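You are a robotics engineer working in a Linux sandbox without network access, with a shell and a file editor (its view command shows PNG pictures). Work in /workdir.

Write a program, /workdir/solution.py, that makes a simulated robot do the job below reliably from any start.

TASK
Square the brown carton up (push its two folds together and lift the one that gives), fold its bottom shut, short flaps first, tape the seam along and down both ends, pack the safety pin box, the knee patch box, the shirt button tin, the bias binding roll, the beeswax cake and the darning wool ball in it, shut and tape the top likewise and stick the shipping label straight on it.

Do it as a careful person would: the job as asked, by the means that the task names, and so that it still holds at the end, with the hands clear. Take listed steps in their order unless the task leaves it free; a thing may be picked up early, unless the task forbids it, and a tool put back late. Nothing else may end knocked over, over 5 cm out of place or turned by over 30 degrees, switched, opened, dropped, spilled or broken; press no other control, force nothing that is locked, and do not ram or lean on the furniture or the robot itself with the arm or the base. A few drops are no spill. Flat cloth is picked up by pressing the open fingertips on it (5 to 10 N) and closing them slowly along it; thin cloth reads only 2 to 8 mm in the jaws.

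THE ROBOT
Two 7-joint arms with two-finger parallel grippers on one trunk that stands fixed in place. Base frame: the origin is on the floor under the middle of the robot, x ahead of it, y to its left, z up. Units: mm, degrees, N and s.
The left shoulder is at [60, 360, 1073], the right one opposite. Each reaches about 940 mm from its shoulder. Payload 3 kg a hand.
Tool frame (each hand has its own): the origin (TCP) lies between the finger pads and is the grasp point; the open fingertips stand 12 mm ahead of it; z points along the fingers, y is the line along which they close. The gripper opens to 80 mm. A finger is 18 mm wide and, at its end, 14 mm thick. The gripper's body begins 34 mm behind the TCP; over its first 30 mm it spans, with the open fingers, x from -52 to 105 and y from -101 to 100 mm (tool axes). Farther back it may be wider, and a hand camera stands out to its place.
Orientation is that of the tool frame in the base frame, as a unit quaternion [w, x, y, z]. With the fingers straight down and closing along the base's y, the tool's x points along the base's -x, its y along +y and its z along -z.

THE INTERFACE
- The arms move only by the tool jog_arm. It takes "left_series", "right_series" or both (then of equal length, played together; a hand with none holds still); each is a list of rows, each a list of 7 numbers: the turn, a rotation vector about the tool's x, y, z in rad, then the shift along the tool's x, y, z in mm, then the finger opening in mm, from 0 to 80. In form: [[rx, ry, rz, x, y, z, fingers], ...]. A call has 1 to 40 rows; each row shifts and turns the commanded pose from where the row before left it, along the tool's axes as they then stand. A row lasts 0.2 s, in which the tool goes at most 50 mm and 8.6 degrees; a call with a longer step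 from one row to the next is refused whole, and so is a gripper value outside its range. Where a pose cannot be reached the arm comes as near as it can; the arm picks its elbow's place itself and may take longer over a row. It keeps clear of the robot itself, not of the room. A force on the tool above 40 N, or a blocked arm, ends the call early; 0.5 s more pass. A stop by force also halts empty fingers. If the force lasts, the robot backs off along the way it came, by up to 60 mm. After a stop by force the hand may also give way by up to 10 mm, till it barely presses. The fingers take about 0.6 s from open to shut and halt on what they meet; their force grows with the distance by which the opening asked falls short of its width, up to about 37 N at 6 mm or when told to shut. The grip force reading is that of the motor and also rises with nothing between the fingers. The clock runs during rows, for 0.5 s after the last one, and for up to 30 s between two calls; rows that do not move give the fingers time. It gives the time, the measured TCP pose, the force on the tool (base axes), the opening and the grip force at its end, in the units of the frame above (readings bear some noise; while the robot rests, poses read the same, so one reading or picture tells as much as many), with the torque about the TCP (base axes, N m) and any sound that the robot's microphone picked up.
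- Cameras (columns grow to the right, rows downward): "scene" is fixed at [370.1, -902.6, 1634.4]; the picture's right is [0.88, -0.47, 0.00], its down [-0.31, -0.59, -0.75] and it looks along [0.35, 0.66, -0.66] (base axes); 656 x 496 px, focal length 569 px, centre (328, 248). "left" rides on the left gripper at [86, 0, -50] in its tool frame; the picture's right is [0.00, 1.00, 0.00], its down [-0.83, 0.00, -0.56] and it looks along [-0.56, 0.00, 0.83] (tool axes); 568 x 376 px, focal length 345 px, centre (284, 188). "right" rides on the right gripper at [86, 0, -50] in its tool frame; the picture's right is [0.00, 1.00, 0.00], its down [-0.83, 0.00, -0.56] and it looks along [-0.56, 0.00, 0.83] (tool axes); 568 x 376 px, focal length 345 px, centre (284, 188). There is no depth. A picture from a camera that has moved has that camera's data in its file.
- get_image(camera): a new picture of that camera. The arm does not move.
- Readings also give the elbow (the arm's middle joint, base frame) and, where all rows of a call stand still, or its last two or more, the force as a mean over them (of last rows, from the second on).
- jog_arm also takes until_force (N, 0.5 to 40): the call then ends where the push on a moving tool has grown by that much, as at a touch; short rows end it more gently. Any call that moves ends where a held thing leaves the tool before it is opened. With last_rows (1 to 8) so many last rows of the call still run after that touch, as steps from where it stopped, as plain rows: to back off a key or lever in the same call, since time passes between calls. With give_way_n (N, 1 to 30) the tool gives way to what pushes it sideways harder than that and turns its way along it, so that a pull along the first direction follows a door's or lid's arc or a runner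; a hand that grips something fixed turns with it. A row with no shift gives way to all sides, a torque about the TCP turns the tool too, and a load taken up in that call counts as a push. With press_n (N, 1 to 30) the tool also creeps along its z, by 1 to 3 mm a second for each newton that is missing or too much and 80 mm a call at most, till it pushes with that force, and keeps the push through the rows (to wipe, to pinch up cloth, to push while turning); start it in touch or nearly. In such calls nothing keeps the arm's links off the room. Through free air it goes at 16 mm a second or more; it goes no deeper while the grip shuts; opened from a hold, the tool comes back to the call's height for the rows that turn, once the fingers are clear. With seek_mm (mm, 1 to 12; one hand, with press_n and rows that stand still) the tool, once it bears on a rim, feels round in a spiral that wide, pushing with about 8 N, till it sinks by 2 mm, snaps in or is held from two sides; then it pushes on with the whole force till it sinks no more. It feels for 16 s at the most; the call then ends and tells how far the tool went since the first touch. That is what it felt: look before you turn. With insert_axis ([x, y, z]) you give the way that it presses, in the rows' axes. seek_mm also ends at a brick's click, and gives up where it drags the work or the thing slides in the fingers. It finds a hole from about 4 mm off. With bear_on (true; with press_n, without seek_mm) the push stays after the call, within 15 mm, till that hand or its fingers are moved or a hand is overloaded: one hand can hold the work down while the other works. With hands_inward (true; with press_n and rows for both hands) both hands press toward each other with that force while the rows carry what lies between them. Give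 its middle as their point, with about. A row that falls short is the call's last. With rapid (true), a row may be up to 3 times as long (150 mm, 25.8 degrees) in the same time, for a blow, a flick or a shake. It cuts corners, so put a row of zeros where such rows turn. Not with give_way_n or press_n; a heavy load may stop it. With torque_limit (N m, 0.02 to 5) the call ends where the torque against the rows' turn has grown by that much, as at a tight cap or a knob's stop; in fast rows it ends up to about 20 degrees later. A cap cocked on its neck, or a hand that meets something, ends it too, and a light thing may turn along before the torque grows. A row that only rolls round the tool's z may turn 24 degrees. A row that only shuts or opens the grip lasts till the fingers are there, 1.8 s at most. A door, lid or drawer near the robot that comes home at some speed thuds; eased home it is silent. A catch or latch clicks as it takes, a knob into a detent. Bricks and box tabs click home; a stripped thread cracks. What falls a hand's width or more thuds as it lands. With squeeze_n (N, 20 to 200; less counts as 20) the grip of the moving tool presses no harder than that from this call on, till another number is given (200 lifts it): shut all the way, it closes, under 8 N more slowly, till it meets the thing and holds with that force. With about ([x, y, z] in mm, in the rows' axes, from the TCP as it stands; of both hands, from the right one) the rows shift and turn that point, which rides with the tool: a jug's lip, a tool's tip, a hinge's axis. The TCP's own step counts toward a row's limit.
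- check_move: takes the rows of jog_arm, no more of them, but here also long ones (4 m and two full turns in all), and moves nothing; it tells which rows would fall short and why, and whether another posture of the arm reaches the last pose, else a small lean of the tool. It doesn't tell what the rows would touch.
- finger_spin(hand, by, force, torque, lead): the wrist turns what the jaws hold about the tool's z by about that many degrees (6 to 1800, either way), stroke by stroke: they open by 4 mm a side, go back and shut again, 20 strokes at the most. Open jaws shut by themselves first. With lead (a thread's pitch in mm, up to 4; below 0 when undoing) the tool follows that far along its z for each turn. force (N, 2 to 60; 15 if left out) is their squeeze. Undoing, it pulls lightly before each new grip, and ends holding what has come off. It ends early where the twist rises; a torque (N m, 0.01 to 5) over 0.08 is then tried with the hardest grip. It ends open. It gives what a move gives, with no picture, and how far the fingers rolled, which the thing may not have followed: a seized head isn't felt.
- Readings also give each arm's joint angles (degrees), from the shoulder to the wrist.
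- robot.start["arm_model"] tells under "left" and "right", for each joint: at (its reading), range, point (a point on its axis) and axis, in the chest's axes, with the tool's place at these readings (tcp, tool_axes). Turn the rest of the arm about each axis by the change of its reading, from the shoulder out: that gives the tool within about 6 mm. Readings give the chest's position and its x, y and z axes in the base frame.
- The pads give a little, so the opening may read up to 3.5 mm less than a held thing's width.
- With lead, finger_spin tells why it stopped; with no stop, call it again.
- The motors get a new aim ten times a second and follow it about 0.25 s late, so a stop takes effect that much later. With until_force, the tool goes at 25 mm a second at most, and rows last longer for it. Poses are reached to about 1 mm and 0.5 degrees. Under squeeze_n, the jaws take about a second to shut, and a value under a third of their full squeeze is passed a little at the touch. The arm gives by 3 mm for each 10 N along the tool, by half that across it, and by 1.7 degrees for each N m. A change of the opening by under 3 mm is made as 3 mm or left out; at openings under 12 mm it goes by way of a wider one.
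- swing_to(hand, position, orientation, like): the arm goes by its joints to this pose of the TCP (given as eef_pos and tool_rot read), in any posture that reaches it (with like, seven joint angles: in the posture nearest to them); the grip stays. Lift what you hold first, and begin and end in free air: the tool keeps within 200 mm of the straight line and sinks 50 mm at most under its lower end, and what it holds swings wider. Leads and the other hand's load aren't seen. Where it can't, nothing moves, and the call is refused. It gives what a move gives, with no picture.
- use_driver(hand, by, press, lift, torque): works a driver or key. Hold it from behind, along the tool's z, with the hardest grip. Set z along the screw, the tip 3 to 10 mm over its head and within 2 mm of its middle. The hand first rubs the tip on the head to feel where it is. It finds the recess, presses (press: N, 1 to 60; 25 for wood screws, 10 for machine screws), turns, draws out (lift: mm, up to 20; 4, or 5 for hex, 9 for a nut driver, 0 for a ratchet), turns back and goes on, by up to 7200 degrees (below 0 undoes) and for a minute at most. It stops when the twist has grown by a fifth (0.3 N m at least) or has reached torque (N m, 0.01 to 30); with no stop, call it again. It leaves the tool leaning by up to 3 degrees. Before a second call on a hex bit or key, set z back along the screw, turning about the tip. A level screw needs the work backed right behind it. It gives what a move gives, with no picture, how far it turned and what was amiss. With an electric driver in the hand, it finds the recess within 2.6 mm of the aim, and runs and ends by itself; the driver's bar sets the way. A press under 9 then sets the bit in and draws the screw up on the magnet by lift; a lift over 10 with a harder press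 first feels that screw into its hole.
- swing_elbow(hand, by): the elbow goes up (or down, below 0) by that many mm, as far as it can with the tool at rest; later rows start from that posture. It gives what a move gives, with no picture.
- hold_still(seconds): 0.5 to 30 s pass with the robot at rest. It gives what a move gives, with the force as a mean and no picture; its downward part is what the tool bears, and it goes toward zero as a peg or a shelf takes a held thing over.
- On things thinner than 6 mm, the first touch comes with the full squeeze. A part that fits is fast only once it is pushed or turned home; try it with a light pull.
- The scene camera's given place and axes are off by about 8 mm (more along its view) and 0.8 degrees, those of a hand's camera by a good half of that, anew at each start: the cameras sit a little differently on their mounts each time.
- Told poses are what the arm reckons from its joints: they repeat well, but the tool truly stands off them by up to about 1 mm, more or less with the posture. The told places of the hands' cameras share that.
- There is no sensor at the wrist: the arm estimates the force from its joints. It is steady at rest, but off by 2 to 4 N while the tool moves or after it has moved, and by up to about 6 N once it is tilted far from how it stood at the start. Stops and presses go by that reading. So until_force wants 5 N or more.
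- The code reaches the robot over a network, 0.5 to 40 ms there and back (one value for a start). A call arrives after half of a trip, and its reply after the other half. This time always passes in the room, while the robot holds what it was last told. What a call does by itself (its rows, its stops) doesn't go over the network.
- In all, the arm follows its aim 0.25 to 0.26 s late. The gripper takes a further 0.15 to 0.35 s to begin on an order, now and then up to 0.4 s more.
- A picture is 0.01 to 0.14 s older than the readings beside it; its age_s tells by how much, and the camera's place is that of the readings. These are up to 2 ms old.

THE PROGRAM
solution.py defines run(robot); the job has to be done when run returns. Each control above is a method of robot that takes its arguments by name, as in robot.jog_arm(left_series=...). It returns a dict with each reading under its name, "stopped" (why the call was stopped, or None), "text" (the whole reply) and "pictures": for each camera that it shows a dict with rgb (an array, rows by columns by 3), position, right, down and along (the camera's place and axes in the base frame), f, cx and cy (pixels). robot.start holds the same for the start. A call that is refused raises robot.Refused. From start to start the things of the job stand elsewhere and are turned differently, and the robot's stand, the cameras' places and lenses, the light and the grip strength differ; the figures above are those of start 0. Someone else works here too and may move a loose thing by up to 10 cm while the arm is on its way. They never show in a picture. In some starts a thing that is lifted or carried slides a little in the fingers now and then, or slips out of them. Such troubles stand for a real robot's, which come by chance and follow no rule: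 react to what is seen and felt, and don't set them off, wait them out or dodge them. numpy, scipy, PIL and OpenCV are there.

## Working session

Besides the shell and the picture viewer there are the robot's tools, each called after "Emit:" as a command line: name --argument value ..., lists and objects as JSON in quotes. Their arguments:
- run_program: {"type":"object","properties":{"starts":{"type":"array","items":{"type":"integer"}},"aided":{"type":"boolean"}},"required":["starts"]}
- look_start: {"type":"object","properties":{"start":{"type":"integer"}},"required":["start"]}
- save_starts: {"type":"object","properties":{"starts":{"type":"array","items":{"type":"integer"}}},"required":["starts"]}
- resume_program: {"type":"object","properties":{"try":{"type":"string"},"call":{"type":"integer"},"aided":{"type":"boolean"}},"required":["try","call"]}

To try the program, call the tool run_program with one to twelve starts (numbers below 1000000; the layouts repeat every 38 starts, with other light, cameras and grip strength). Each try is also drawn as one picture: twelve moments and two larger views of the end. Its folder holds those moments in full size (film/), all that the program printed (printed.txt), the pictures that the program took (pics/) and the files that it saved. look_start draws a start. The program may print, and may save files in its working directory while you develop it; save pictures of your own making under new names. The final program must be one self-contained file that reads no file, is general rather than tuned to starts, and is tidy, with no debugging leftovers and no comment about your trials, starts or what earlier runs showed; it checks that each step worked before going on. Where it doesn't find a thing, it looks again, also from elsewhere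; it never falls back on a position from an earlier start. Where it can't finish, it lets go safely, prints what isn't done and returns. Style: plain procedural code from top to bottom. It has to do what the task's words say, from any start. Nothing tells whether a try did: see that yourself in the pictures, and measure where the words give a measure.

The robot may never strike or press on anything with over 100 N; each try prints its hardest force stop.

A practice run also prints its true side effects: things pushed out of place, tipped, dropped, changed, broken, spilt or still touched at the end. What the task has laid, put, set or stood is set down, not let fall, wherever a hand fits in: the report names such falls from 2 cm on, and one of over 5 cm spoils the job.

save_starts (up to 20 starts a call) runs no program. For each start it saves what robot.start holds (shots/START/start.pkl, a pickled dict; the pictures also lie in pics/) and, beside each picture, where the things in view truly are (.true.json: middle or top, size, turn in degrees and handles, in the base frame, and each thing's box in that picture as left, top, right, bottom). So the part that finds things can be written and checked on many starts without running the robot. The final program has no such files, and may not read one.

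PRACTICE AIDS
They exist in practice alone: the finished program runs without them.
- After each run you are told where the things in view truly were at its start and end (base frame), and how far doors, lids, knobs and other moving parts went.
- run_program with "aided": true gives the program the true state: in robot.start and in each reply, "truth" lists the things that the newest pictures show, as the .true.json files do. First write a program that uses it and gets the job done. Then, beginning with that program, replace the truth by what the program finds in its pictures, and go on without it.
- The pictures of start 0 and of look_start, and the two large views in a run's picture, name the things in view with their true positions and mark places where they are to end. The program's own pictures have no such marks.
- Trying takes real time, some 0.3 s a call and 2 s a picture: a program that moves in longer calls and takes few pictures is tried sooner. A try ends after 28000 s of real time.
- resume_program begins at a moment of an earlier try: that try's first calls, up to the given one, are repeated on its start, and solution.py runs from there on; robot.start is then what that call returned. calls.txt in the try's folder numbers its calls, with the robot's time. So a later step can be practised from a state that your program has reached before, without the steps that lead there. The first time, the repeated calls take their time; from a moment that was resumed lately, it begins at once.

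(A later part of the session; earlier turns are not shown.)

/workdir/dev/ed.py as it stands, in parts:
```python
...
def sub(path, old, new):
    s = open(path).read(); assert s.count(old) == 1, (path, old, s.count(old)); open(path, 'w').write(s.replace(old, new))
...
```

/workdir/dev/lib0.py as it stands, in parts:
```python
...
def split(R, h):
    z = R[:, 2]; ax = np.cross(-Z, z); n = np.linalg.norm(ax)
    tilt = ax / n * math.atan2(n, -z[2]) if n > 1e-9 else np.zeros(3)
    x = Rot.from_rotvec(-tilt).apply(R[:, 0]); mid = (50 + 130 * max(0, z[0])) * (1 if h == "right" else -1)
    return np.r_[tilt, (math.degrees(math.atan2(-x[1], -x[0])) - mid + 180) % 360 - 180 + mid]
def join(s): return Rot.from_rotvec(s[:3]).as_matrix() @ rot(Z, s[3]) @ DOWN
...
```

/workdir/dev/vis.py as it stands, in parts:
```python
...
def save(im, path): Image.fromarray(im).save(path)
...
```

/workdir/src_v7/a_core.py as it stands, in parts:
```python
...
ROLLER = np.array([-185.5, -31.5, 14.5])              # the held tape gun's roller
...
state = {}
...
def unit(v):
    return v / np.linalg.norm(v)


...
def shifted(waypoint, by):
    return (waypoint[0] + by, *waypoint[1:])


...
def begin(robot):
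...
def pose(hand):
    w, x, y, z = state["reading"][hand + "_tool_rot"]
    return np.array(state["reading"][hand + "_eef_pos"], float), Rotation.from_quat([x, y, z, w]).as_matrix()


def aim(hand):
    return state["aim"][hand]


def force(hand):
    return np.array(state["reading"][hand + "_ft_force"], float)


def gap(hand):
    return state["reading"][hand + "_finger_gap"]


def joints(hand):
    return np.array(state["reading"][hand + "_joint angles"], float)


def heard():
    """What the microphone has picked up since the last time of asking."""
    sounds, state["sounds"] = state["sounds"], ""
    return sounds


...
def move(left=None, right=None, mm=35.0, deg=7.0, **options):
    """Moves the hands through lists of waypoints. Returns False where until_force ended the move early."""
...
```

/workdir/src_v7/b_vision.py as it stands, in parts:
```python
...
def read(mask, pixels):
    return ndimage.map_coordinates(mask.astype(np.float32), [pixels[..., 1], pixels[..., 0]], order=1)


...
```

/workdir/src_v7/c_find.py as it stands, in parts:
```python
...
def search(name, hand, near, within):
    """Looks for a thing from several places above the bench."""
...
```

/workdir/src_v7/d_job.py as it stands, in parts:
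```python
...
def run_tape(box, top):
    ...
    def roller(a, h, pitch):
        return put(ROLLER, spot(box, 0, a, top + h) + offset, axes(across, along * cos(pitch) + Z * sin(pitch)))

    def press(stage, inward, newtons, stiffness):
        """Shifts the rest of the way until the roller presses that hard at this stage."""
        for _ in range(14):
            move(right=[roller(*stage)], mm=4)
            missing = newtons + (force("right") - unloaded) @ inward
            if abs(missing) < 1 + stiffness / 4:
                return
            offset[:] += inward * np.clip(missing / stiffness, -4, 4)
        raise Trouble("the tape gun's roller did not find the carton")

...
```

```bash
cd /workdir && cp solution.py /workdir/final_119.py && cat > src/probe.py <<'E'

def run(robot):
    begin(robot)
    state["opening"].update(right=0.0, left=36.0)
    p, R = aim("right")
    across = unit(R[:, 2] * (1, 1, 0)); along = np.cross(Z, across)
    unloaded = force("right")
    print("start", p, "roller", (p + R @ ROLLER).round(1), "unloaded", unloaded, "gap", gap("right"), "left", pose("left")[0], force("left"), joints("right"))
    robot.get_image(camera="scene"); robot.get_image(camera="right")
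    step = 11
    for i in range(14):
        move(right=[shifted(aim("right"), along * step)], mm=4)
        missing = 5 + (force("right") - unloaded) @ along
        print(i, "along", round((pose("right")[0] - p) @ along, 1), "F", force("right"), "T", state["reading"]["right_ft_torque"], "missing", round(missing, 1), "left", force("left"), gap("right"), heard())
        step = np.clip(missing / 1.3, -4, 4)
    robot.get_image(camera="scene"); robot.get_image(camera="right"); robot.get_image(camera="left")
E
./b.sh a_core.py probe.py
python3 - <<'E'
from PIL import Image, ImageDraw
import glob
ss=[222,225,226,228,230,233,239,246,250,255,261]
W=Image.new("RGB",(4*480,3*380))
for i,s in enumerate(ss):
    f=sorted(glob.glob(f"/workdir/runs/119_start{s}/pics/*_left.png"))[-1]
    im=Image.open(f).resize((480,318)); W.paste(im,(i%4*480,i//4*380+20)); ImageDraw.Draw(W).text((i%4*480+4,i//4*380+4),f"{s} {f[-12:]}")
W.save("/tmp/m.png")
E
```

```text
built
```

Emit:
resume_program --try "119_start236" --call 349 --aided true

```text
start 236: the program ran to its end; ended at 743 s after 19 calls; force stops 0; side effects: kit box back top is still touched; kit box front top is still touched; kit gun is still touched; picture: runs/120_start236/film.png
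truly, at the start (base frame, mm): brown carton middle [655.0, 56.0, 882.0], turned -54.0 degrees; safety pin box middle [681.0, 374.0, 896.0], turned -27.0 degrees; brown carton inside top [623.0, 33.0, 958.0], turned -54.0 degrees; knee patch box middle [760.0, 327.0, 898.0], turned -35.0 degrees; shirt button tin middle [839.0, 280.0, 897.0], turned -27.0 degrees; bias binding roll middle [728.0, 453.0, 899.0], turned -35.0 degrees; beeswax cake middle [807.0, 406.0, 896.0], turned -27.0 degrees; darning wool ball middle [886.0, 359.0, 901.0], turned -35.0 degrees; shipping label middle [669.0, -505.0, 955.0], turned -89.0 degrees; brown carton back bottom flap middle [675.0, -115.0, 891.0], turned to 0.0 degrees (shut 90.0, open 0.0); brown carton right bottom flap middle [699.0, -141.0, 884.0], turned to -0.0 degrees (shut 90.0, open 0.0); brown carton back wall middle [743.0, -65.0, 891.0], turned to 178.0 degrees (shut 90.0, open 0.0); brown carton front bottom flap middle [587.0, 7.0, 882.0], turned to 0.0 degrees (shut 90.0, open 0.0); brown carton left bottom flap middle [570.0, 37.0, 888.0], turned to 0.0 degrees (shut 90.0, open 0.0); brown carton left wall middle [635.0, 84.0, 888.0], turned to 2.0 degrees (shut 90.0, open 0.0); brown carton back top flap middle [811.0, -16.0, 891.0], turned to 0.0 degrees (shut 90.0, open 0.0)
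truly, at the end (base frame, mm): brown carton middle [686.0, 0.0, 927.0], turned -83.0 degrees; shipping label middle [669.0, -505.0, 955.0], turned -89.0 degrees; brown carton left top flap middle [601.0, 63.0, 969.0], turned to 89.7 degrees (shut 90.0, open 0.0); brown carton left wall middle [596.0, 101.0, 927.0], turned to 89.6 degrees (shut 90.0, open 0.0); teal tape gun middle [629.0, -158.0, 1080.0], turned -82.0 degrees; brown carton front top flap middle [649.0, -5.0, 973.0], turned to 90.0 degrees (shut 90.0, open 0.0); brown carton back top flap middle [572.0, -15.0, 973.0], turned to 90.0 degrees (shut 90.0, open 0.0); brown carton back wall middle [534.0, -19.0, 927.0], turned to 90.4 degrees (shut 90.0, open 0.0); brown carton right top flap middle [619.0, -83.0, 969.0], turned to 89.7 degrees (shut 90.0, open 0.0); brown carton right wall middle [624.0, -121.0, 927.0], turned to 89.6 degrees (shut 90.0, open 0.0); order tray middle [784.0, 366.0, 887.0], turned -31.0 degrees; label feeder middle [694.0, -505.0, 917.0], turned -89.0 degrees
truly, parts that move: brown carton back bottom flap turns from 90 (shut) to 0 (open) degrees: 0 at the start, -10.7 to 90.2 on the way, 90 at the end; brown carton right bottom flap turns from 90 (shut) to 0 (open) degrees: -0 at the start, -0 to 90 on the way, 89.7 at the end; brown carton back wall turns from 90 (shut) to 0 (open) degrees: 178 at the start, 89.7 to 178 on the way, 90.4 at the end; brown carton front bottom flap turns from 90 (shut) to 0 (open) degrees: 0 at the start, -6.8 to 90.3 on the way, 90 at the end; brown carton left bottom flap turns from 90 (shut) to 0 (open) degrees: 0 at the start, 0 to 90 on the way, 89.7 at the end; brown carton left wall turns from 90 (shut) to 0 (open) degrees: 2 at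 the start, 2 to 90.3 on the way, 89.6 at the end; brown carton back top flap turns from 90 (shut) to 0 (open) degrees: 0 at the start, -109.7 to 90.2 on the way, 90 at the end; brown carton left top flap turns from 90 (shut) to 0 (open) degrees: 0 at the start, -47.6 to 89.9 on the way, 89.7 at the end
start [ 613.  -157.1 1121.5] roller [ 627.5 -152.1  933.4] unloaded [ 2.  -5.2 -3.8] gap 22.0 left [604.4  62.2 989.2] [-0.9  1.4 12.5] [  20.    -7.7    3.2  139.1 -157.    43.9  -25.3]
0 along 10.4 F [ 1.7 -4.3 -4. ] T [0.08, 0.21, 0.21] missing 5.9 left [-0.7  1.8 12.1] 22.0 
1 along 14.0 F [ 1.9 -5.9 -4.1] T [0.21, 0.04, 0.35] missing 4.3 left [-1.   2.  12.6] 22.0 
2 along 17.7 F [ 1.8 -5.8 -5. ] T [0.31, -0.09, 0.36] missing 4.4 left [-0.7  1.8 12.2] 22.0 
3 along 20.4 F [ 2.  -7.4 -4.6] T [-0.14, -0.08, 0.17] missing 2.8 left [-0.6  1.9 11.8] 22.0 
4 along 21.6 F [ 2.4 -8.9 -3.8] T [-0.31, -0.06, 0.15] missing 1.3 left [-0.8  2.  12.2] 22.0 
5 along 22.6 F [  2.3 -10.8  -4.6] T [-0.48, -0.11, 0.25] missing -0.6 left [-0.9  2.1 12.2] 22.0 heard: rip
6 along 22.7 F [  2.2 -10.7  -4.8] T [-0.46, -0.11, 0.23] missing -0.5 left [-0.9  2.2 12.2] 22.0 
7 along 21.9 F [ 2.9 -9.1 -4. ] T [-0.39, 0.0, 0.17] missing 1.0 left [-1.   2.5 12.4] 22.0 
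8 along 22.2 F [ 2.7 -9.3 -4. ] T [-0.46, -0.01, 0.14] missing 0.8 left [-0.9  2.2 12.2] 22.0 
9 along 23.1 F [  3.2 -10.   -3.7] T [-0.64, 0.07, 0.16] missing 0.1 left [-0.9  2.2 12.3] 22.0 
10 along 23.1 F [ 3.1 -9.9 -3.6] T [-0.64, 0.09, 0.16] missing 0.2 left [-0.8  2.2 12.2] 22.0 
11 along 23.1 F [  3.2 -10.   -3.5] T [-0.64, 0.08, 0.17] missing 0.1 left [-0.8  2.2 12.3] 22.0 
12 along 23.1 F [  3.1 -10.1  -3.6] T [-0.63, 0.09, 0.17] missing -0.0 left [-0.9  2.2 12.2] 22.0 
13 along 23.1 F [  3.2 -10.   -3.6] T [-0.65, 0.09, 0.17] missing 0.1 left [-0.9  2.2 12.2] 22.0
```

View /tmp/m.png

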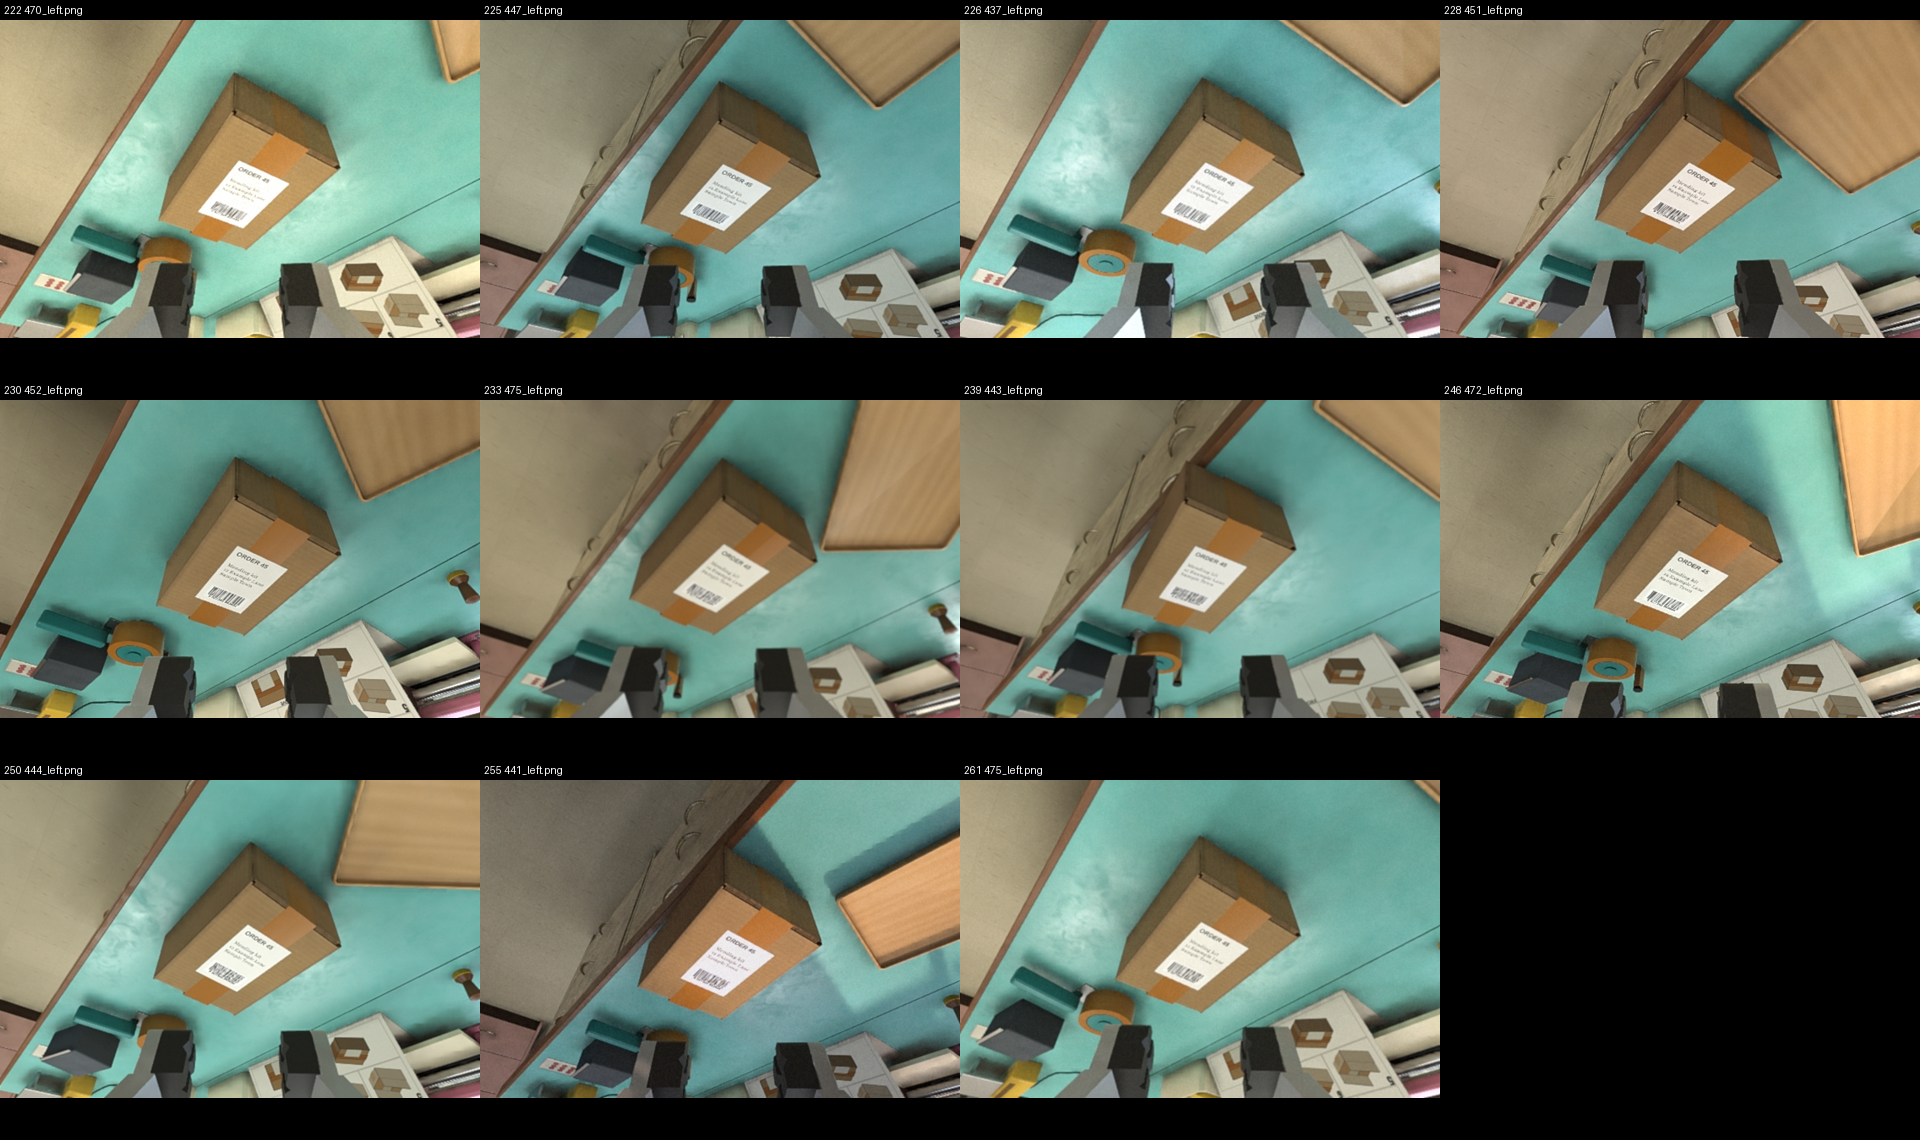

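```bash
cd /workdir && cat > src/probe.py <<'E'

def run(robot):
    begin(robot)
    state["opening"].update(right=0.0, left=36.0)
    p, R = aim("right")
    across = unit(R[:, 2] * (1, 1, 0)); along = np.cross(Z, across)
    print("pose", p, "roller", (p + R @ ROLLER).round(1), "F", force("right"), "T", state["reading"]["right_ft_torque"], "gap", gap("right"), "left", pose("left")[0], force("left"), joints("right"))
    robot.get_image(camera="scene"); robot.get_image(camera="right")
    for step in (0, 2, 2, 2, -2, -2, -2, -2, -2, -2):
        move(right=[shifted(aim("right"), along * step)], mm=4)
        print("along", round((pose("right")[0] - p) @ along, 1), "F", force("right"), "T", state["reading"]["right_ft_torque"], "left", force("left"), gap("right"), heard())
E
./b.sh a_core.py probe.py
```

```text
built
```

Emit:
resume_program --try "119_start236" --call 363 --aided true

```text
start 236: the program ran to its end; ended at 751 s after 12 calls; force stops 0; side effects: kit box back top is still touched; kit box front top is still touched; kit gun is still touched; picture: runs/121_start236/film.png
truly, at the start (base frame, mm): brown carton middle [655.0, 56.0, 882.0], turned -54.0 degrees; safety pin box middle [681.0, 374.0, 896.0], turned -27.0 degrees; brown carton inside top [623.0, 33.0, 958.0], turned -54.0 degrees; knee patch box middle [760.0, 327.0, 898.0], turned -35.0 degrees; shirt button tin middle [839.0, 280.0, 897.0], turned -27.0 degrees; bias binding roll middle [728.0, 453.0, 899.0], turned -35.0 degrees; beeswax cake middle [807.0, 406.0, 896.0], turned -27.0 degrees; darning wool ball middle [886.0, 359.0, 901.0], turned -35.0 degrees; shipping label middle [669.0, -505.0, 955.0], turned -89.0 degrees; brown carton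 back bottom flap middle [675.0, -115.0, 891.0], turned to 0.0 degrees (shut 90.0, open 0.0); brown carton right bottom flap middle [699.0, -141.0, 884.0], turned to -0.0 degrees (shut 90.0, open 0.0); brown carton back wall middle [743.0, -65.0, 891.0], turned to 178.0 degrees (shut 90.0, open 0.0); brown carton front bottom flap middle [587.0, 7.0, 882.0], turned to 0.0 degrees (shut 90.0, open 0.0); brown carton left bottom flap middle [570.0, 37.0, 888.0], turned to 0.0 degrees (shut 90.0, open 0.0); brown carton left wall middle [635.0, 84.0, 888.0], turned to 2.0 degrees (shut 90.0, open 0.0); brown carton back top flap middle [811.0, -16.0, 891.0], turned to 0.0 degrees (shut 90.0, open 0.0)
truly, at the end (base frame, mm): brown carton middle [686.0, 0.0, 927.0], turned -83.0 degrees; shipping label middle [669.0, -505.0, 955.0], turned -89.0 degrees; brown carton left top flap middle [601.0, 64.0, 969.0], turned to 89.7 degrees (shut 90.0, open 0.0); brown carton left wall middle [596.0, 102.0, 927.0], turned to 89.6 degrees (shut 90.0, open 0.0); teal tape gun middle [628.0, -151.0, 1080.0], turned -83.0 degrees; brown carton front top flap middle [648.0, -4.0, 973.0], turned to 90.0 degrees (shut 90.0, open 0.0); brown carton back top flap middle [572.0, -15.0, 973.0], turned to 90.0 degrees (shut 90.0, open 0.0); brown carton back wall middle [534.0, -19.0, 927.0], turned to 90.4 degrees (shut 90.0, open 0.0); brown carton right top flap middle [619.0, -83.0, 969.0], turned to 89.7 degrees (shut 90.0, open 0.0); brown carton right wall middle [624.0, -121.0, 927.0], turned to 89.6 degrees (shut 90.0, open 0.0); order tray middle [784.0, 366.0, 887.0], turned -31.0 degrees; label feeder middle [694.0, -505.0, 917.0], turned -89.0 degrees
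truly, parts that move: brown carton back bottom flap turns from 90 (shut) to 0 (open) degrees: 0 at the start, 0 to 0 on the way, 0 at the end; brown carton right bottom flap turns from 90 (shut) to 0 (open) degrees: -0 at the start, -0 to -0 on the way, -0 at the end; brown carton back wall turns from 90 (shut) to 0 (open) degrees: 178 at the start, 90.4 to 178 on the way, 90.4 at the end; brown carton front bottom flap turns from 90 (shut) to 0 (open) degrees: 0 at the start, 0 to 0 on the way, 0 at the end; brown carton left bottom flap turns from 90 (shut) to 0 (open) degrees: 0 at the start, 0 to 0 on the way, 0 at the end; brown carton left wall turns from 90 (shut) to 0 (open) degrees: 2 at the start, 2 to 89.6 on the way, 89.6 at the end; brown carton back top flap turns from 90 (shut) to 0 (open) degrees: 0 at the start, 0 to 90 on the way, 90 at the end; brown carton left top flap turns from 90 (shut) to 0 (open) degrees: 89.7 at the start, 89.7 to 89.7 on the way, 89.7 at the end
pose [ 609.3 -121.3 1121.7] roller [ 624.4 -123.9  933.6] F [ 4.  -8.3 -5. ] T [-0.95, -0.11, -0.11] gap 22.8 left [604.4  62.2 989.2] [-1.   2.4 12.2] [  21.6   -5.9    5.8  137.3 -150.9   45.2  -31.8]
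along 0.0 F [ 3.9 -8.3 -4.8] T [-0.95, -0.09, -0.11] left [-0.9  2.5 12.2] 22.8 
along 1.8 F [ 3.6 -8.9 -3.4] T [-0.95, 0.08, -0.04] left [-0.7  2.4 12. ] 23.1 
along 3.8 F [ 4.  -9.5 -5.1] T [-1.0, -0.05, 0.01] left [-1.3  2.9 12.5] 23.4 
along 6.0 F [ 3.6 -8.8 -4.6] T [-1.07, -0.03, 0.02] left [-1.   2.6 12.3] 23.4 
along 4.5 F [ 3.6 -7.6 -4.5] T [-0.82, -0.02, 0.07] left [-1.1  2.7 12.4] 23.4 
along 3.2 F [ 3.  -6.8 -3.8] T [-0.53, 0.19, 0.06] left [-1.1  2.8 12.3] 23.4 
along 1.3 F [ 2.8 -5.5 -3.8] T [-0.29, 0.14, 0.01] left [-1.1  2.4 12.6] 23.4 
along -0.5 F [ 2.8 -6.  -4.2] T [-0.31, 0.1, 0.08] left [-0.5  2.3 11.8] 23.4 
along -2.4 F [ 2.2 -6.3 -3.6] T [-0.34, 0.14, 0.11] left [-0.8  2.6 12.1] 23.1 
along -4.3 F [ 2.4 -6.  -4.5] T [-0.36, 0.09, 0.15] left [-0.9  2.7 12.3] 22.8
```

```bash
cd /workdir && cp final_119.py solution.py && sed -n '/^def do(/,$p' src/d_job.py; grep -n "^STEPS" -A22 src/d_job.py | head -5; ls src; tail -75 final_119.py
```

```text
def do(step):
    """Does a step, and begins it again where the fingers missed or lost their thing."""
    for tries in range(5):
        state["again"] = tries > 0
        try:
            return step()
        except Miss as miss:
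            print(f"Once more: {miss}.")
            for hand in HANDS:
                back_off(hand)
    raise Trouble("the fingers keep missing")


def let_go():
    """Sets down what the hands hold and takes them away."""
    for hand in HANDS:
        with contextlib.suppress(Trouble, state["robot"].Refused):
            if hand == "right" and "gun's home" in state and 18 < gap(hand) < 26:
                move(right=[shifted(aim(hand), Z * 30), at_height(aim(hand), 1250)], mm=20)
                put_gun_back()
        with contextlib.suppress(Trouble, state["robot"].Refused):
            back_off(hand)
            park(hand)


def run(robot):
    begin(robot)
    for done, (_, step) in enumerate(STEPS):
        try:
            do(step)
        except (Trouble, robot.Refused) as trouble:
            print(f"Stopped: {trouble}. Not done: " + ", ".join(what for what, _ in STEPS[done:]) + ".")
            return let_go()
    print("The carton is packed, taped and labelled.")
902:STEPS = [("finding the things", find_things), ("squaring the carton up", square_up), ("standing it on end", stand_on_end),
903-         ("folding the bottom", fold_bottom), ("taping the bottom", tape_bottom), ("laying it on its side", lay_on_side),
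904-         ("standing it upright", stand_upright), ("opening the short flaps", splay_short_flaps),
905-         ("turning it for packing", turn_for_packing), ("opening the long flaps", splay_long_flaps), ("packing", pack_items),
906-         ("raising the long flaps", raise_flaps), ("folding the top", fold_top), ("taping the top", tape_top),
a_core.py
b_vision.py
c_find.py
d_job.py
dev_cfg.py
dev_log.py
dev_run.py
dev_survey.py
probe.py


def raise_flaps():
    raise_long_flaps(look_at_carton("open"))
    state["flaps"][::2] = -10


def fold_top():
    drag_round(look_at_carton("open"), state["work"], 1)
    box = look_at_carton("open", ["right"])
    start = shifted(behind_flap(spot(box, 0, -110, TOP_HINGE), sides(box)[1], -60, 55, 60), -sides(box)[1] * 20)
    swing("right", at_height(start, 1130))
    move(right=[start])
    fold_shut(box, TOP_HINGE, 55)


def tape_top():
    tape_seam("shut", TOP)


def label_top():
    box = look_at_carton("shut")
    park("left")
    fingers("right", 0, squeeze_n=200)
    if not (state["again"] and 0.2 < gap("right") < 3):          # a label that was not stuck on may still cling to the finger
        take_label()
    stick_label(box)
    patch = block(range(-30, 31, 5), range(-48, 49, 6), [TOP - BENCH])
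    need(shows(views_of_carton(HANDS, 50), "pale", *placed([patch], box)) > 0.6, "the label is not on the carton", Miss)
    for hand in HANDS:
        park(hand)


STEPS = [("finding the things", find_things), ("squaring the carton up", square_up), ("standing it on end", stand_on_end),
         ("folding the bottom", fold_bottom), ("taping the bottom", tape_bottom), ("laying it on its side", lay_on_side),
         ("standing it upright", stand_upright), ("opening the short flaps", splay_short_flaps),
         ("turning it for packing", turn_for_packing), ("opening the long flaps", splay_long_flaps), ("packing", pack_items),
         ("raising the long flaps", raise_flaps), ("folding the top", fold_top), ("taping the top", tape_top),
         ("labelling", label_top)]


def do(step):
    """Does a step, and begins it again where the fingers missed or lost their thing."""
    for tries in range(5):
        state["again"] = tries > 0
        try:
            return step()
        except Miss as miss:
            print(f"Once more: {miss}.")
            for hand in HANDS:
                back_off(hand)
    raise Trouble("the fingers keep missing")


def let_go():
    """Sets down what the hands hold and takes them away."""
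    for hand in HANDS:
        with contextlib.suppress(Trouble, state["robot"].Refused):
            if hand == "right" and "gun's home" in state and 18 < gap(hand) < 26:
                move(right=[shifted(aim(hand), Z * 30), at_height(aim(hand), 1250)], mm=20)
                put_gun_back()
        with contextlib.suppress(Trouble, state["robot"].Refused):
            back_off(hand)
            park(hand)


def run(robot):
    begin(robot)
    for done, (_, step) in enumerate(STEPS):
        try:
            do(step)
        except (Trouble, robot.Refused) as trouble:
            print(f"Stopped: {trouble}. Not done: " + ", ".join(what for what, _ in STEPS[done:]) + ".")
            return let_go()
    print("The carton is packed, taped and labelled.")
```

```bash
cd /workdir && python3 - <<'E'
import glob,re,itertools
for f in sorted(glob.glob("runs/11[14]_start*/log.txt")+glob.glob("runs/109_start*/log.txt")):
    L=open(f).read().splitlines(); out=[]
    for i,l in enumerate(L):
        if " run_tape:" in l and i+1<len(L) and " press:" in L[i+1] and ("take_gun" in L[i-1]):
            g=lambda s: re.search(r"\|r (\S+) F=(\S+) g=(\S+)",s)
            m=g(l); y0=float(m[1].split(",")[1]); f0=float(m[2].split(",")[1]); s=[]; j=i+1
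            while " press:" in L[j]:
                m2=g(L[j]); s.append((float(m2[1].split(",")[1])-y0, f0-float(m2[2].split(",")[1]), m2[3])); j+=1
            m3=g(L[j])
            out.append(f"n={len(s)} d={s[-1][0]:.0f} g={m[3]}/{'/'.join(k for k,_ in itertools.groupby(x[2] for x in s))}>{m3 and m3[3]}")
    print(f[5:17], " | ".join(out))
E
python3 - <<'E'
import difflib
def seq(s): return [l.split() for l in open(f"/workdir/runs/119_start{s}/calls.txt") if l[0].isdigit()]
a,b=seq(222),seq(230)
for op in difflib.SequenceMatcher(None,[x[3] for x in a],[x[3] for x in b],autojunk=False).get_opcodes():
    if op[0]!="equal": print(op, a[min(op[1],len(a)-1)][1], [x[3][:3] for x in a[op[1]:op[2]]])
E
```

```text
109_start102 n=4 d=18 g=21.8/21.8>21.8 | n=6 d=24 g=21.8/21.8>21.8
109_start103 n=4 d=19 g=22.0/22.0>22.0 | n=8 d=24 g=22.0/22.0>22.0
109_start104 n=4 d=17 g=22.0/22.0>22.0 | n=6 d=22 g=22.0/22.0>22.0
109_start105 n=5 d=19 g=21.9/21.9>21.9 | n=4 d=19 g=21.9/21.9>21.9
109_start109 n=5 d=21 g=21.8/21.8/22.1>21.8 | n=4 d=19 g=21.8/21.8>21.8
109_start113 n=6 d=23 g=21.9/21.9>21.9
109_start148 n=4 d=17 g=22.0/22.0>22.0 | n=5 d=17 g=22.0/22.0>22.0
109_start77/ n=5 d=21 g=21.8/21.8>21.8 | n=14 d=33 g=21.8/21.8/22.1/22.4/22.6/22.9>21.8
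109_start81/ n=13 d=47 g=21.8/21.4/21.8/0.0>50.6 | n=3 d=17 g=21.8/21.8>21.8 | n=5 d=19 g=21.8/21.8>21.8 | n=6 d=23 g=21.8/21.8>21.8
109_start84/ n=4 d=18 g=21.9/21.9>21.9 | n=7 d=24 g=21.9/21.9>21.9
109_start87/ n=4 d=18 g=21.8/21.8>21.8 | n=4 d=19 g=21.8/21.8>21.8
109_start94/ n=3 d=14 g=21.8/21.8>21.8 | n=5 d=21 g=21.8/21.8>21.8
111_start152 n=4 d=17 g=22.0/22.0>22.0 | n=5 d=22 g=22.0/22.0>22.0
111_start154 n=5 d=18 g=22.0/22.0>22.0
111_start155 n=4 d=16 g=22.0/22.0>22.0 | n=5 d=22 g=22.0/22.0>22.0
111_start158 n=5 d=20 g=21.9/21.9>21.9 | n=5 d=23 g=21.9/21.9>21.9
111_start161 n=5 d=20 g=21.9/21.9>21.9 | n=6 d=22 g=21.9/21.9>21.9
111_start168 n=4 d=18 g=22.0/22.0>22.0 | n=4 d=16 g=22.0/22.0>22.0
111_start172 n=4 d=17 g=21.8/21.8>21.8
111_start173 n=4 d=17 g=21.8/21.8>21.8 | n=5 d=20 g=21.8/21.8>21.8
111_start174 n=4 d=18 g=22.0/22.0>22.0 | n=6 d=23 g=22.0/22.0>22.0
111_start176 n=5 d=19 g=21.8/21.8>21.8
111_start183 n=4 d=20 g=22.0/22.0>22.0 | n=6 d=19 g=22.0/22.0>22.0
111_start189 n=4 d=17 g=21.9/21.9>21.9 | n=6 d=19 g=21.9/21.9>21.9 | n=6 d=24 g=21.9/21.9>21.9
114_start194 n=4 d=18 g=22.0/22.0>22.0 | n=5 d=22 g=22.0/22.0>22.0
114_start197 n=4 d=18 g=21.9/21.9>21.9 | n=6 d=22 g=21.9/21.9>21.9
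114_start200 n=5 d=18 g=21.8/21.8>21.8 | n=5 d=23 g=21.8/21.8>21.8
114_start202 n=5 d=20 g=22.0/22.0>22.0 | n=7 d=24 g=22.0/22.0>22.0
114_start203 n=4 d=17 g=21.8/21.8>21.8 | n=7 d=23 g=21.8/21.8>21.8
114_start204 n=4 d=17 g=21.8/21.8>21.8 | n=4 d=20 g=21.8/21.8>21.8
114_start205 n=7 d=23 g=21.8/21.8/22.1>21.8 | n=5 d=21 g=21.8/21.8>21.8
114_start207 n=3 d=17 g=21.8/21.8>21.8 | n=5 d=23 g=21.8/21.8>21.8
114_start209 n=4 d=19 g=21.8/21.8>21.8 | n=5 d=23 g=21.8/21.8>21.8
114_start213 n=4 d=18 g=21.8/21.8>21.8 | n=7 d=22 g=21.8/21.8>21.8
114_start215 n=5 d=19 g=22.0/22.0>22.0 | n=5 d=21 g=22.0/22.0>22.0
114_start220 n=3 d=17 g=21.8/21.8>21.8 | n=8 d=26 g=21.8/21.8/22.1/22.4>21.8
('delete', 52, 53, 52, 52) 103.9 ['jog']
('delete', 74, 102, 73, 73) 140.2 ['jog', 'jog', 'jog', 'jog', 'jog', 'jog', 'jog', 'jog', 'jog', 'jog', 'jog', 'jog', 'jog', 'jog', 'jog', 'jog', 'jog', 'swi', 'swi', 'get', 'get', 'swi', 'swi', 'jog', 'jog', 'jog', 'swi', 'jog']
('insert', 141, 141, 112, 113) 298.4 []
('insert', 142, 142, 114, 115) 306.3 []
('insert', 263, 263, 236, 244) 554.1 []
```

View /workdir/runs/119_start222/film.png

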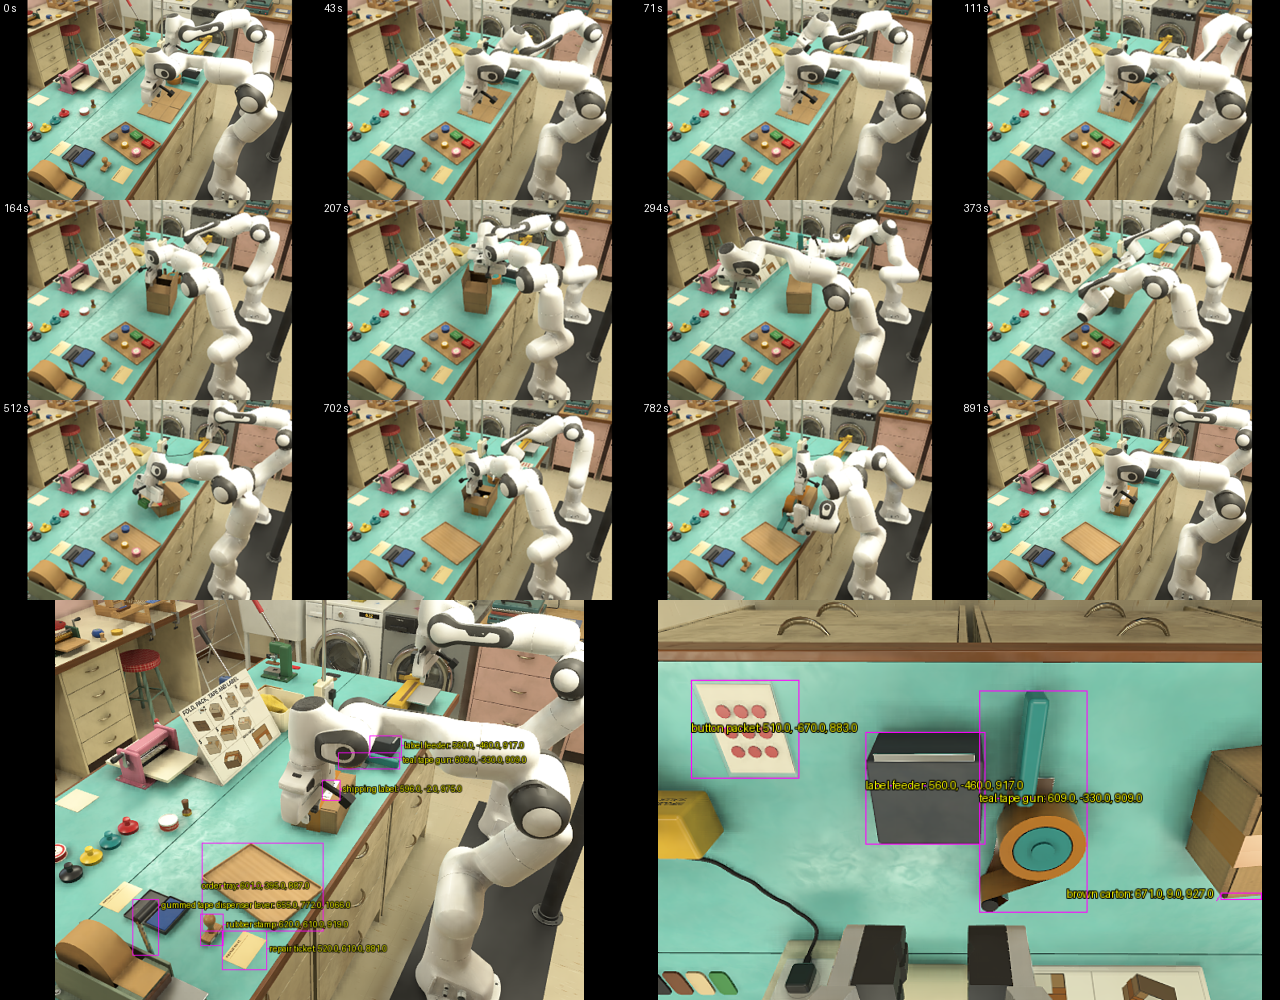

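```bash
cd /workdir && sed -n 64,106p runs/119_start222/calls.txt | paste - - - - ; python3 - <<'E'
import glob,re,itertools
for f in sorted(glob.glob("runs/11[14]_start*/log.txt")+glob.glob("runs/109_start*/log.txt")):
    L=open(f).read().splitlines(); k=0
    for i,l in enumerate(L):
        if " press:" in l and " press:" not in L[i-1]:
            g=lambda s: re.search(r"\|r (\S+) F=(\S+) g=(\S+)",s)
            b=next(x for x in L[i-1::-1] if g(x)); j=i; gs=[]
            while " press:" in L[j]: gs.append(float(g(L[j])[3])); j+=1
            if max(gs)>float(g(b)[3])+0.15 or len(gs)>11: print(f[5:17], b.split()[1], g(b)[3], gs)
E
grep -n "==== 3" -A22 runs/114_start194/log.txt | cut -c1-200; ls runs/119_start222/pics | sed -n 1,80p | grep png | tr '\n' ' '
```

```text
64 124.6 s jog_arm	65 126.7 s swing_to	66 128.7 s swing_to	67 128.7 s get_image
68 128.7 s get_image	69 130.5 s swing_to	70 132.8 s swing_to	71 134.4 s jog_arm
72 135.8 s jog_arm	73 137.3 s jog_arm	74 138.8 s swing_to	75 140.2 s jog_arm
76 144.9 s jog_arm	77 148.6 s jog_arm	78 150.3 s jog_arm	79 154.2 s jog_arm
80 159.7 s jog_arm	81 161.8 s jog_arm	82 164.1 s jog_arm	83 166.1 s jog_arm
84 170.3 s jog_arm	85 171.6 s jog_arm	86 173.1 s jog_arm	87 174.4 s jog_arm
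88 175.5 s jog_arm	89 177.7 s jog_arm	90 178.8 s jog_arm	91 180.1 s jog_arm
92 183.8 s swing_to	93 186.1 s swing_to	94 186.1 s get_image	95 186.1 s get_image
96 192.6 s swing_to	97 194.2 s swing_to	98 195.7 s jog_arm	99 197.0 s jog_arm
100 198.1 s jog_arm	101 200.0 s swing_to	102 201.3 s jog_arm	103 207.3 s jog_arm
104 211.1 s jog_arm	105 212.8 s jog_arm	106 216.7 s jog_arm	
109_start109 run_tape:1178 21.8 [21.8, 21.8, 21.8, 21.8, 22.1]
109_start77/ run_tape:1178 21.8 [21.8, 21.8, 21.8, 21.8, 21.8, 21.8, 22.1, 22.1, 22.4, 22.4, 22.6, 22.6, 22.6, 22.9]
109_start81/ run_tape:1178 21.8 [21.4, 21.8, 21.8, 21.8, 21.8, 21.8, 21.8, 21.8, 21.8, 21.8, 21.8, 21.8, 0.0]
114_start205 run_tape:1274 21.8 [21.8, 21.8, 21.8, 21.8, 21.8, 22.1, 22.1]
114_start209 run_tape:1294 21.8 [21.8, 21.8, 21.8, 21.8, 22.1]
114_start220 run_tape:1274 21.8 [21.8, 21.8, 21.8, 21.8, 21.8, 22.1, 22.1, 22.4]
83:==== 3 folding the bottom call 64 cpu 14 [600.  -15.    4.3]
84-[65] face:340 swi t=130 |r 467,-233,1253.6 F=-0.3,1.0,0.5 g=30.2 q=14,-29,0,123,6,78,-36
85-[66] face:340 swi t=132 |l 467,83,1253.1 F=0.5,0.7,-0.1 g=40.0 q=32,-18,1,114,4,75,-18
86-[67] views_of_carton:797 photo left
87-[68] views_of_carton:797 photo right
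88-   fit sleeve [600.  -15.    4.3] -> [602.4 -16.7   4.1] shear 36.3 share 0.98 [-1.  3. -1.  1.]
89-[69] park:323 swi t=135 |r 420,-429,1229.8 F=0.9,2.8,0.2 g=30.2 q=-10,-34,-0,128,-0,86,-11
90-[70] take_near_flap:1005 swi t=136 |l 524,-7,1207.8 F=-1.2,-1.0,1.2 g=40.0 q=35,6,3,91,-0,83,-48
91-[71] take_near_flap:1006 jog t=137 |l 525,-7,1147.6 F=-0.4,-0.1,1.1 g=43.9
92-[72] take_near_flap:1007 jog t=138 |l 524,-7,1107.4 F=-1.3,0.0,1.4 g=43.9
93-[73] pinch:972 jog t=140 |l 524,-7,1107.4 F=-1.2,0.0,1.1 g=3.2
94-[74] push_square:1020 swi t=142 |r 551,-216,1205.3 F=-0.6,1.1,0.4 g=30.2 q=14,-9,2,109,-0,80,-24
95-[75] push_square:1021 jog t=144 |r 565,-205,1110.8 F=0.0,-0.5,-0.2 g=60.5
96-[76] push_square:1022 jog t=148 |r 611,-143,1106.5 F=-2.0,1.5,0.6 g=60.5
97-[77] fold_shut:1096 jog t=152 |r 609,-112,1066.8 F=-0.3,4.8,12.4 g=60.5
98-[78] fold_shut:1098 jog t=154 |l 524,-7,1107.9 F=0.9,0.7,-0.2 g=30.2 |r 609,-112,1066.5 F=0.0,4.8,11.9 g=60.5
99-[79] fold_shut:1102 jog t=158 |l 636,79,1113.7 F=-0.1,0.5,1.9 g=79.9 |r 609,-112,1066.5 F=-0.1,4.8,12.1 g=60.5
100-[80] fold_shut:1103 jog t=163 |l 646,-12,1064.6 F=2.2,3.0,9.1 g=79.6
101-[81] fold_shut:1105 jog t=165 |l 646,-13,1063.5 F=0.9,2.6,7.7 g=79.6 |r 613,-176,1092.5 F=0.1,3.8,1.4 g=60.5
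102-[82] fold_shut:1106 jog t=168 |l 646,-13,1063.3 F=1.0,1.0,7.6 g=79.6 |r 525,-120,1103.0 F=-1.3,3.6,1.4 g=50.4
103-[83] pinch:972 jog t=169 |l 645,-14,1063.3 F=1.0,0.2,7.3 g=79.6 |r 524,-119,1103.5 F=-2.4,3.5,3.0 g=3.2
104-[84] fold_shut:1108 jog t=174 |r 581,-116,1077.8 F=-1.2,5.4,3.2 g=3.2
105-[85] fold_shut:1109 jog t=176 |l 629,35,1149.3 F=0.8,1.9,0.6 g=79.9 |r 581,-116,1077.9 F=-0.2,5.4,2.8 g=3.2
000_left.png 000_right.png 000_scene.png 002_left.png 005_left.png 009_right.png 011_right.png 013_right.png 016_right.png 020_left.png 022_left.png 025_left.png 029_right.png 031_right.png 034_right.png 046_right.png 048_right.png 052_left.png 053_right.png 069_left.png 070_right.png 085_left.png 086_right.png 118_left.png 119_right.png 152_right.png 154_right.png 156_right.png 203_left.png 204_right.png 217_left.png 218_right.png 231_left.png 232_right.png 241_left.png 242_right.png 254_left.png 255_right.png 265_left.png 266_right.png 
```

```bash
cd /workdir && rm -f src/probe.py && python3 - <<'E'
import sys; sys.path.insert(0,'dev')
from ed import *
sub(D, '''        """Shifts the rest of the way until the roller presses that hard at this stage."""
        for _ in range(14):
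            move(right=[roller(*stage)], mm=4)
            missing = newtons + (force("right") - unloaded) @ inward
            if abs(missing) < 1 + stiffness / 4:
''', '''        """Shifts the rest of the way until the roller presses that hard here, or nearly and prises the fingers apart."""
        gripped = gap("right")
        for _ in range(14):
            move(right=[roller(*stage)], mm=4)
            missing = newtons + (force("right") - unloaded) @ inward
            prised = gap("right") > gripped + 0.2
            if abs(missing) < 1 + stiffness / 4 or (prised and 0 < missing < newtons - 1.5):
''')
E
./b.sh a_core.py b_vision.py c_find.py d_job.py && diff final_119.py solution.py; awk 'length>130' solution.py | wc -l; grep -n -i -E "start [0-9]|trial|tries showed|debug|todo|earlier run|truth|pickle|open\(" solution.py; grep -n "#" solution.py | grep -v -- "-----" | cut -c1-170
```

```text
built
1268c1268,1269
<         """Shifts the rest of the way until the roller presses that hard at this stage."""
---
>         """Shifts the rest of the way until the roller presses that hard here, or nearly and prises the fingers apart."""
>         gripped = gap("right")
1272c1273,1274
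<             if abs(missing) < 1 + stiffness / 4:
---
>             prised = gap("right") > gripped + 0.2
>             if abs(missing) < 1 + stiffness / 4 or (prised and 0 < missing < newtons - 1.5):
0
20:WRIST, REACH = 207, 780                               # from the TCP back to the wrist, and an easy reach from the shoulder to it
25:BOTTOM_HINGE, BOTTOM = BENCH + 163.5, BENCH + 168     # short flaps' creases and the shut face, bottom up
26:TOP_HINGE, TOP = BENCH + 91.5, BENCH + 95             # the same, upright
28:# Points and directions in the tool frame
30:TIP_EDGE = np.array([-9.0, 0.0, 12.0])                # the fingertips' edge away from the camera
31:ROLLER = np.array([-185.5, -31.5, 14.5])              # the held tape gun's roller
38:ITEMS = {   # grips: the directions, in the item's axes, along which the fingers may lie, and its width between them
47:CELL = 4                                              # the map of the bench that pictures are laid on
390:GUN_LOOKS = [   # the gun's parts with their colours and their layers, from the plate up
395:FEEDER = block((-57, 86), (-59, 59), (0, 75))         # in the label's axes, with the label's overhanging end
397:THINGS = {   # colour, parts, and the angle after which the thing looks the same again
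409:MARKS = {    # points at which a thing shows a colour of its own; the gun's hub is of the bench's colour
595:GUN_SEEN = 900                                        # the least score at which a pose of the gun is believed
886:            lagging = [way[2], vec(*goal[:2], (flat[2] + goal[2]) / 2)]        # the carton turns less than the hand
1084:    pushed = box - across * (12 if hinge == BOTTOM_HINGE else 7)        # folding the far flap draws the carton nearer
1206:GUN_UPRIGHT = (vec(680, -420, 1180), axes(heading(-45), Z))       # the gun is turned through this pose, well over the bench
1636:    state["slant"] = min(stretch("left", state["work"], 730) / 3, 10)     # the left hand leans to reach over a far carton
1702:    if not (state["again"] and 0.2 < gap("right") < 3):          # a label that was not stuck on may still cling to the finger
```

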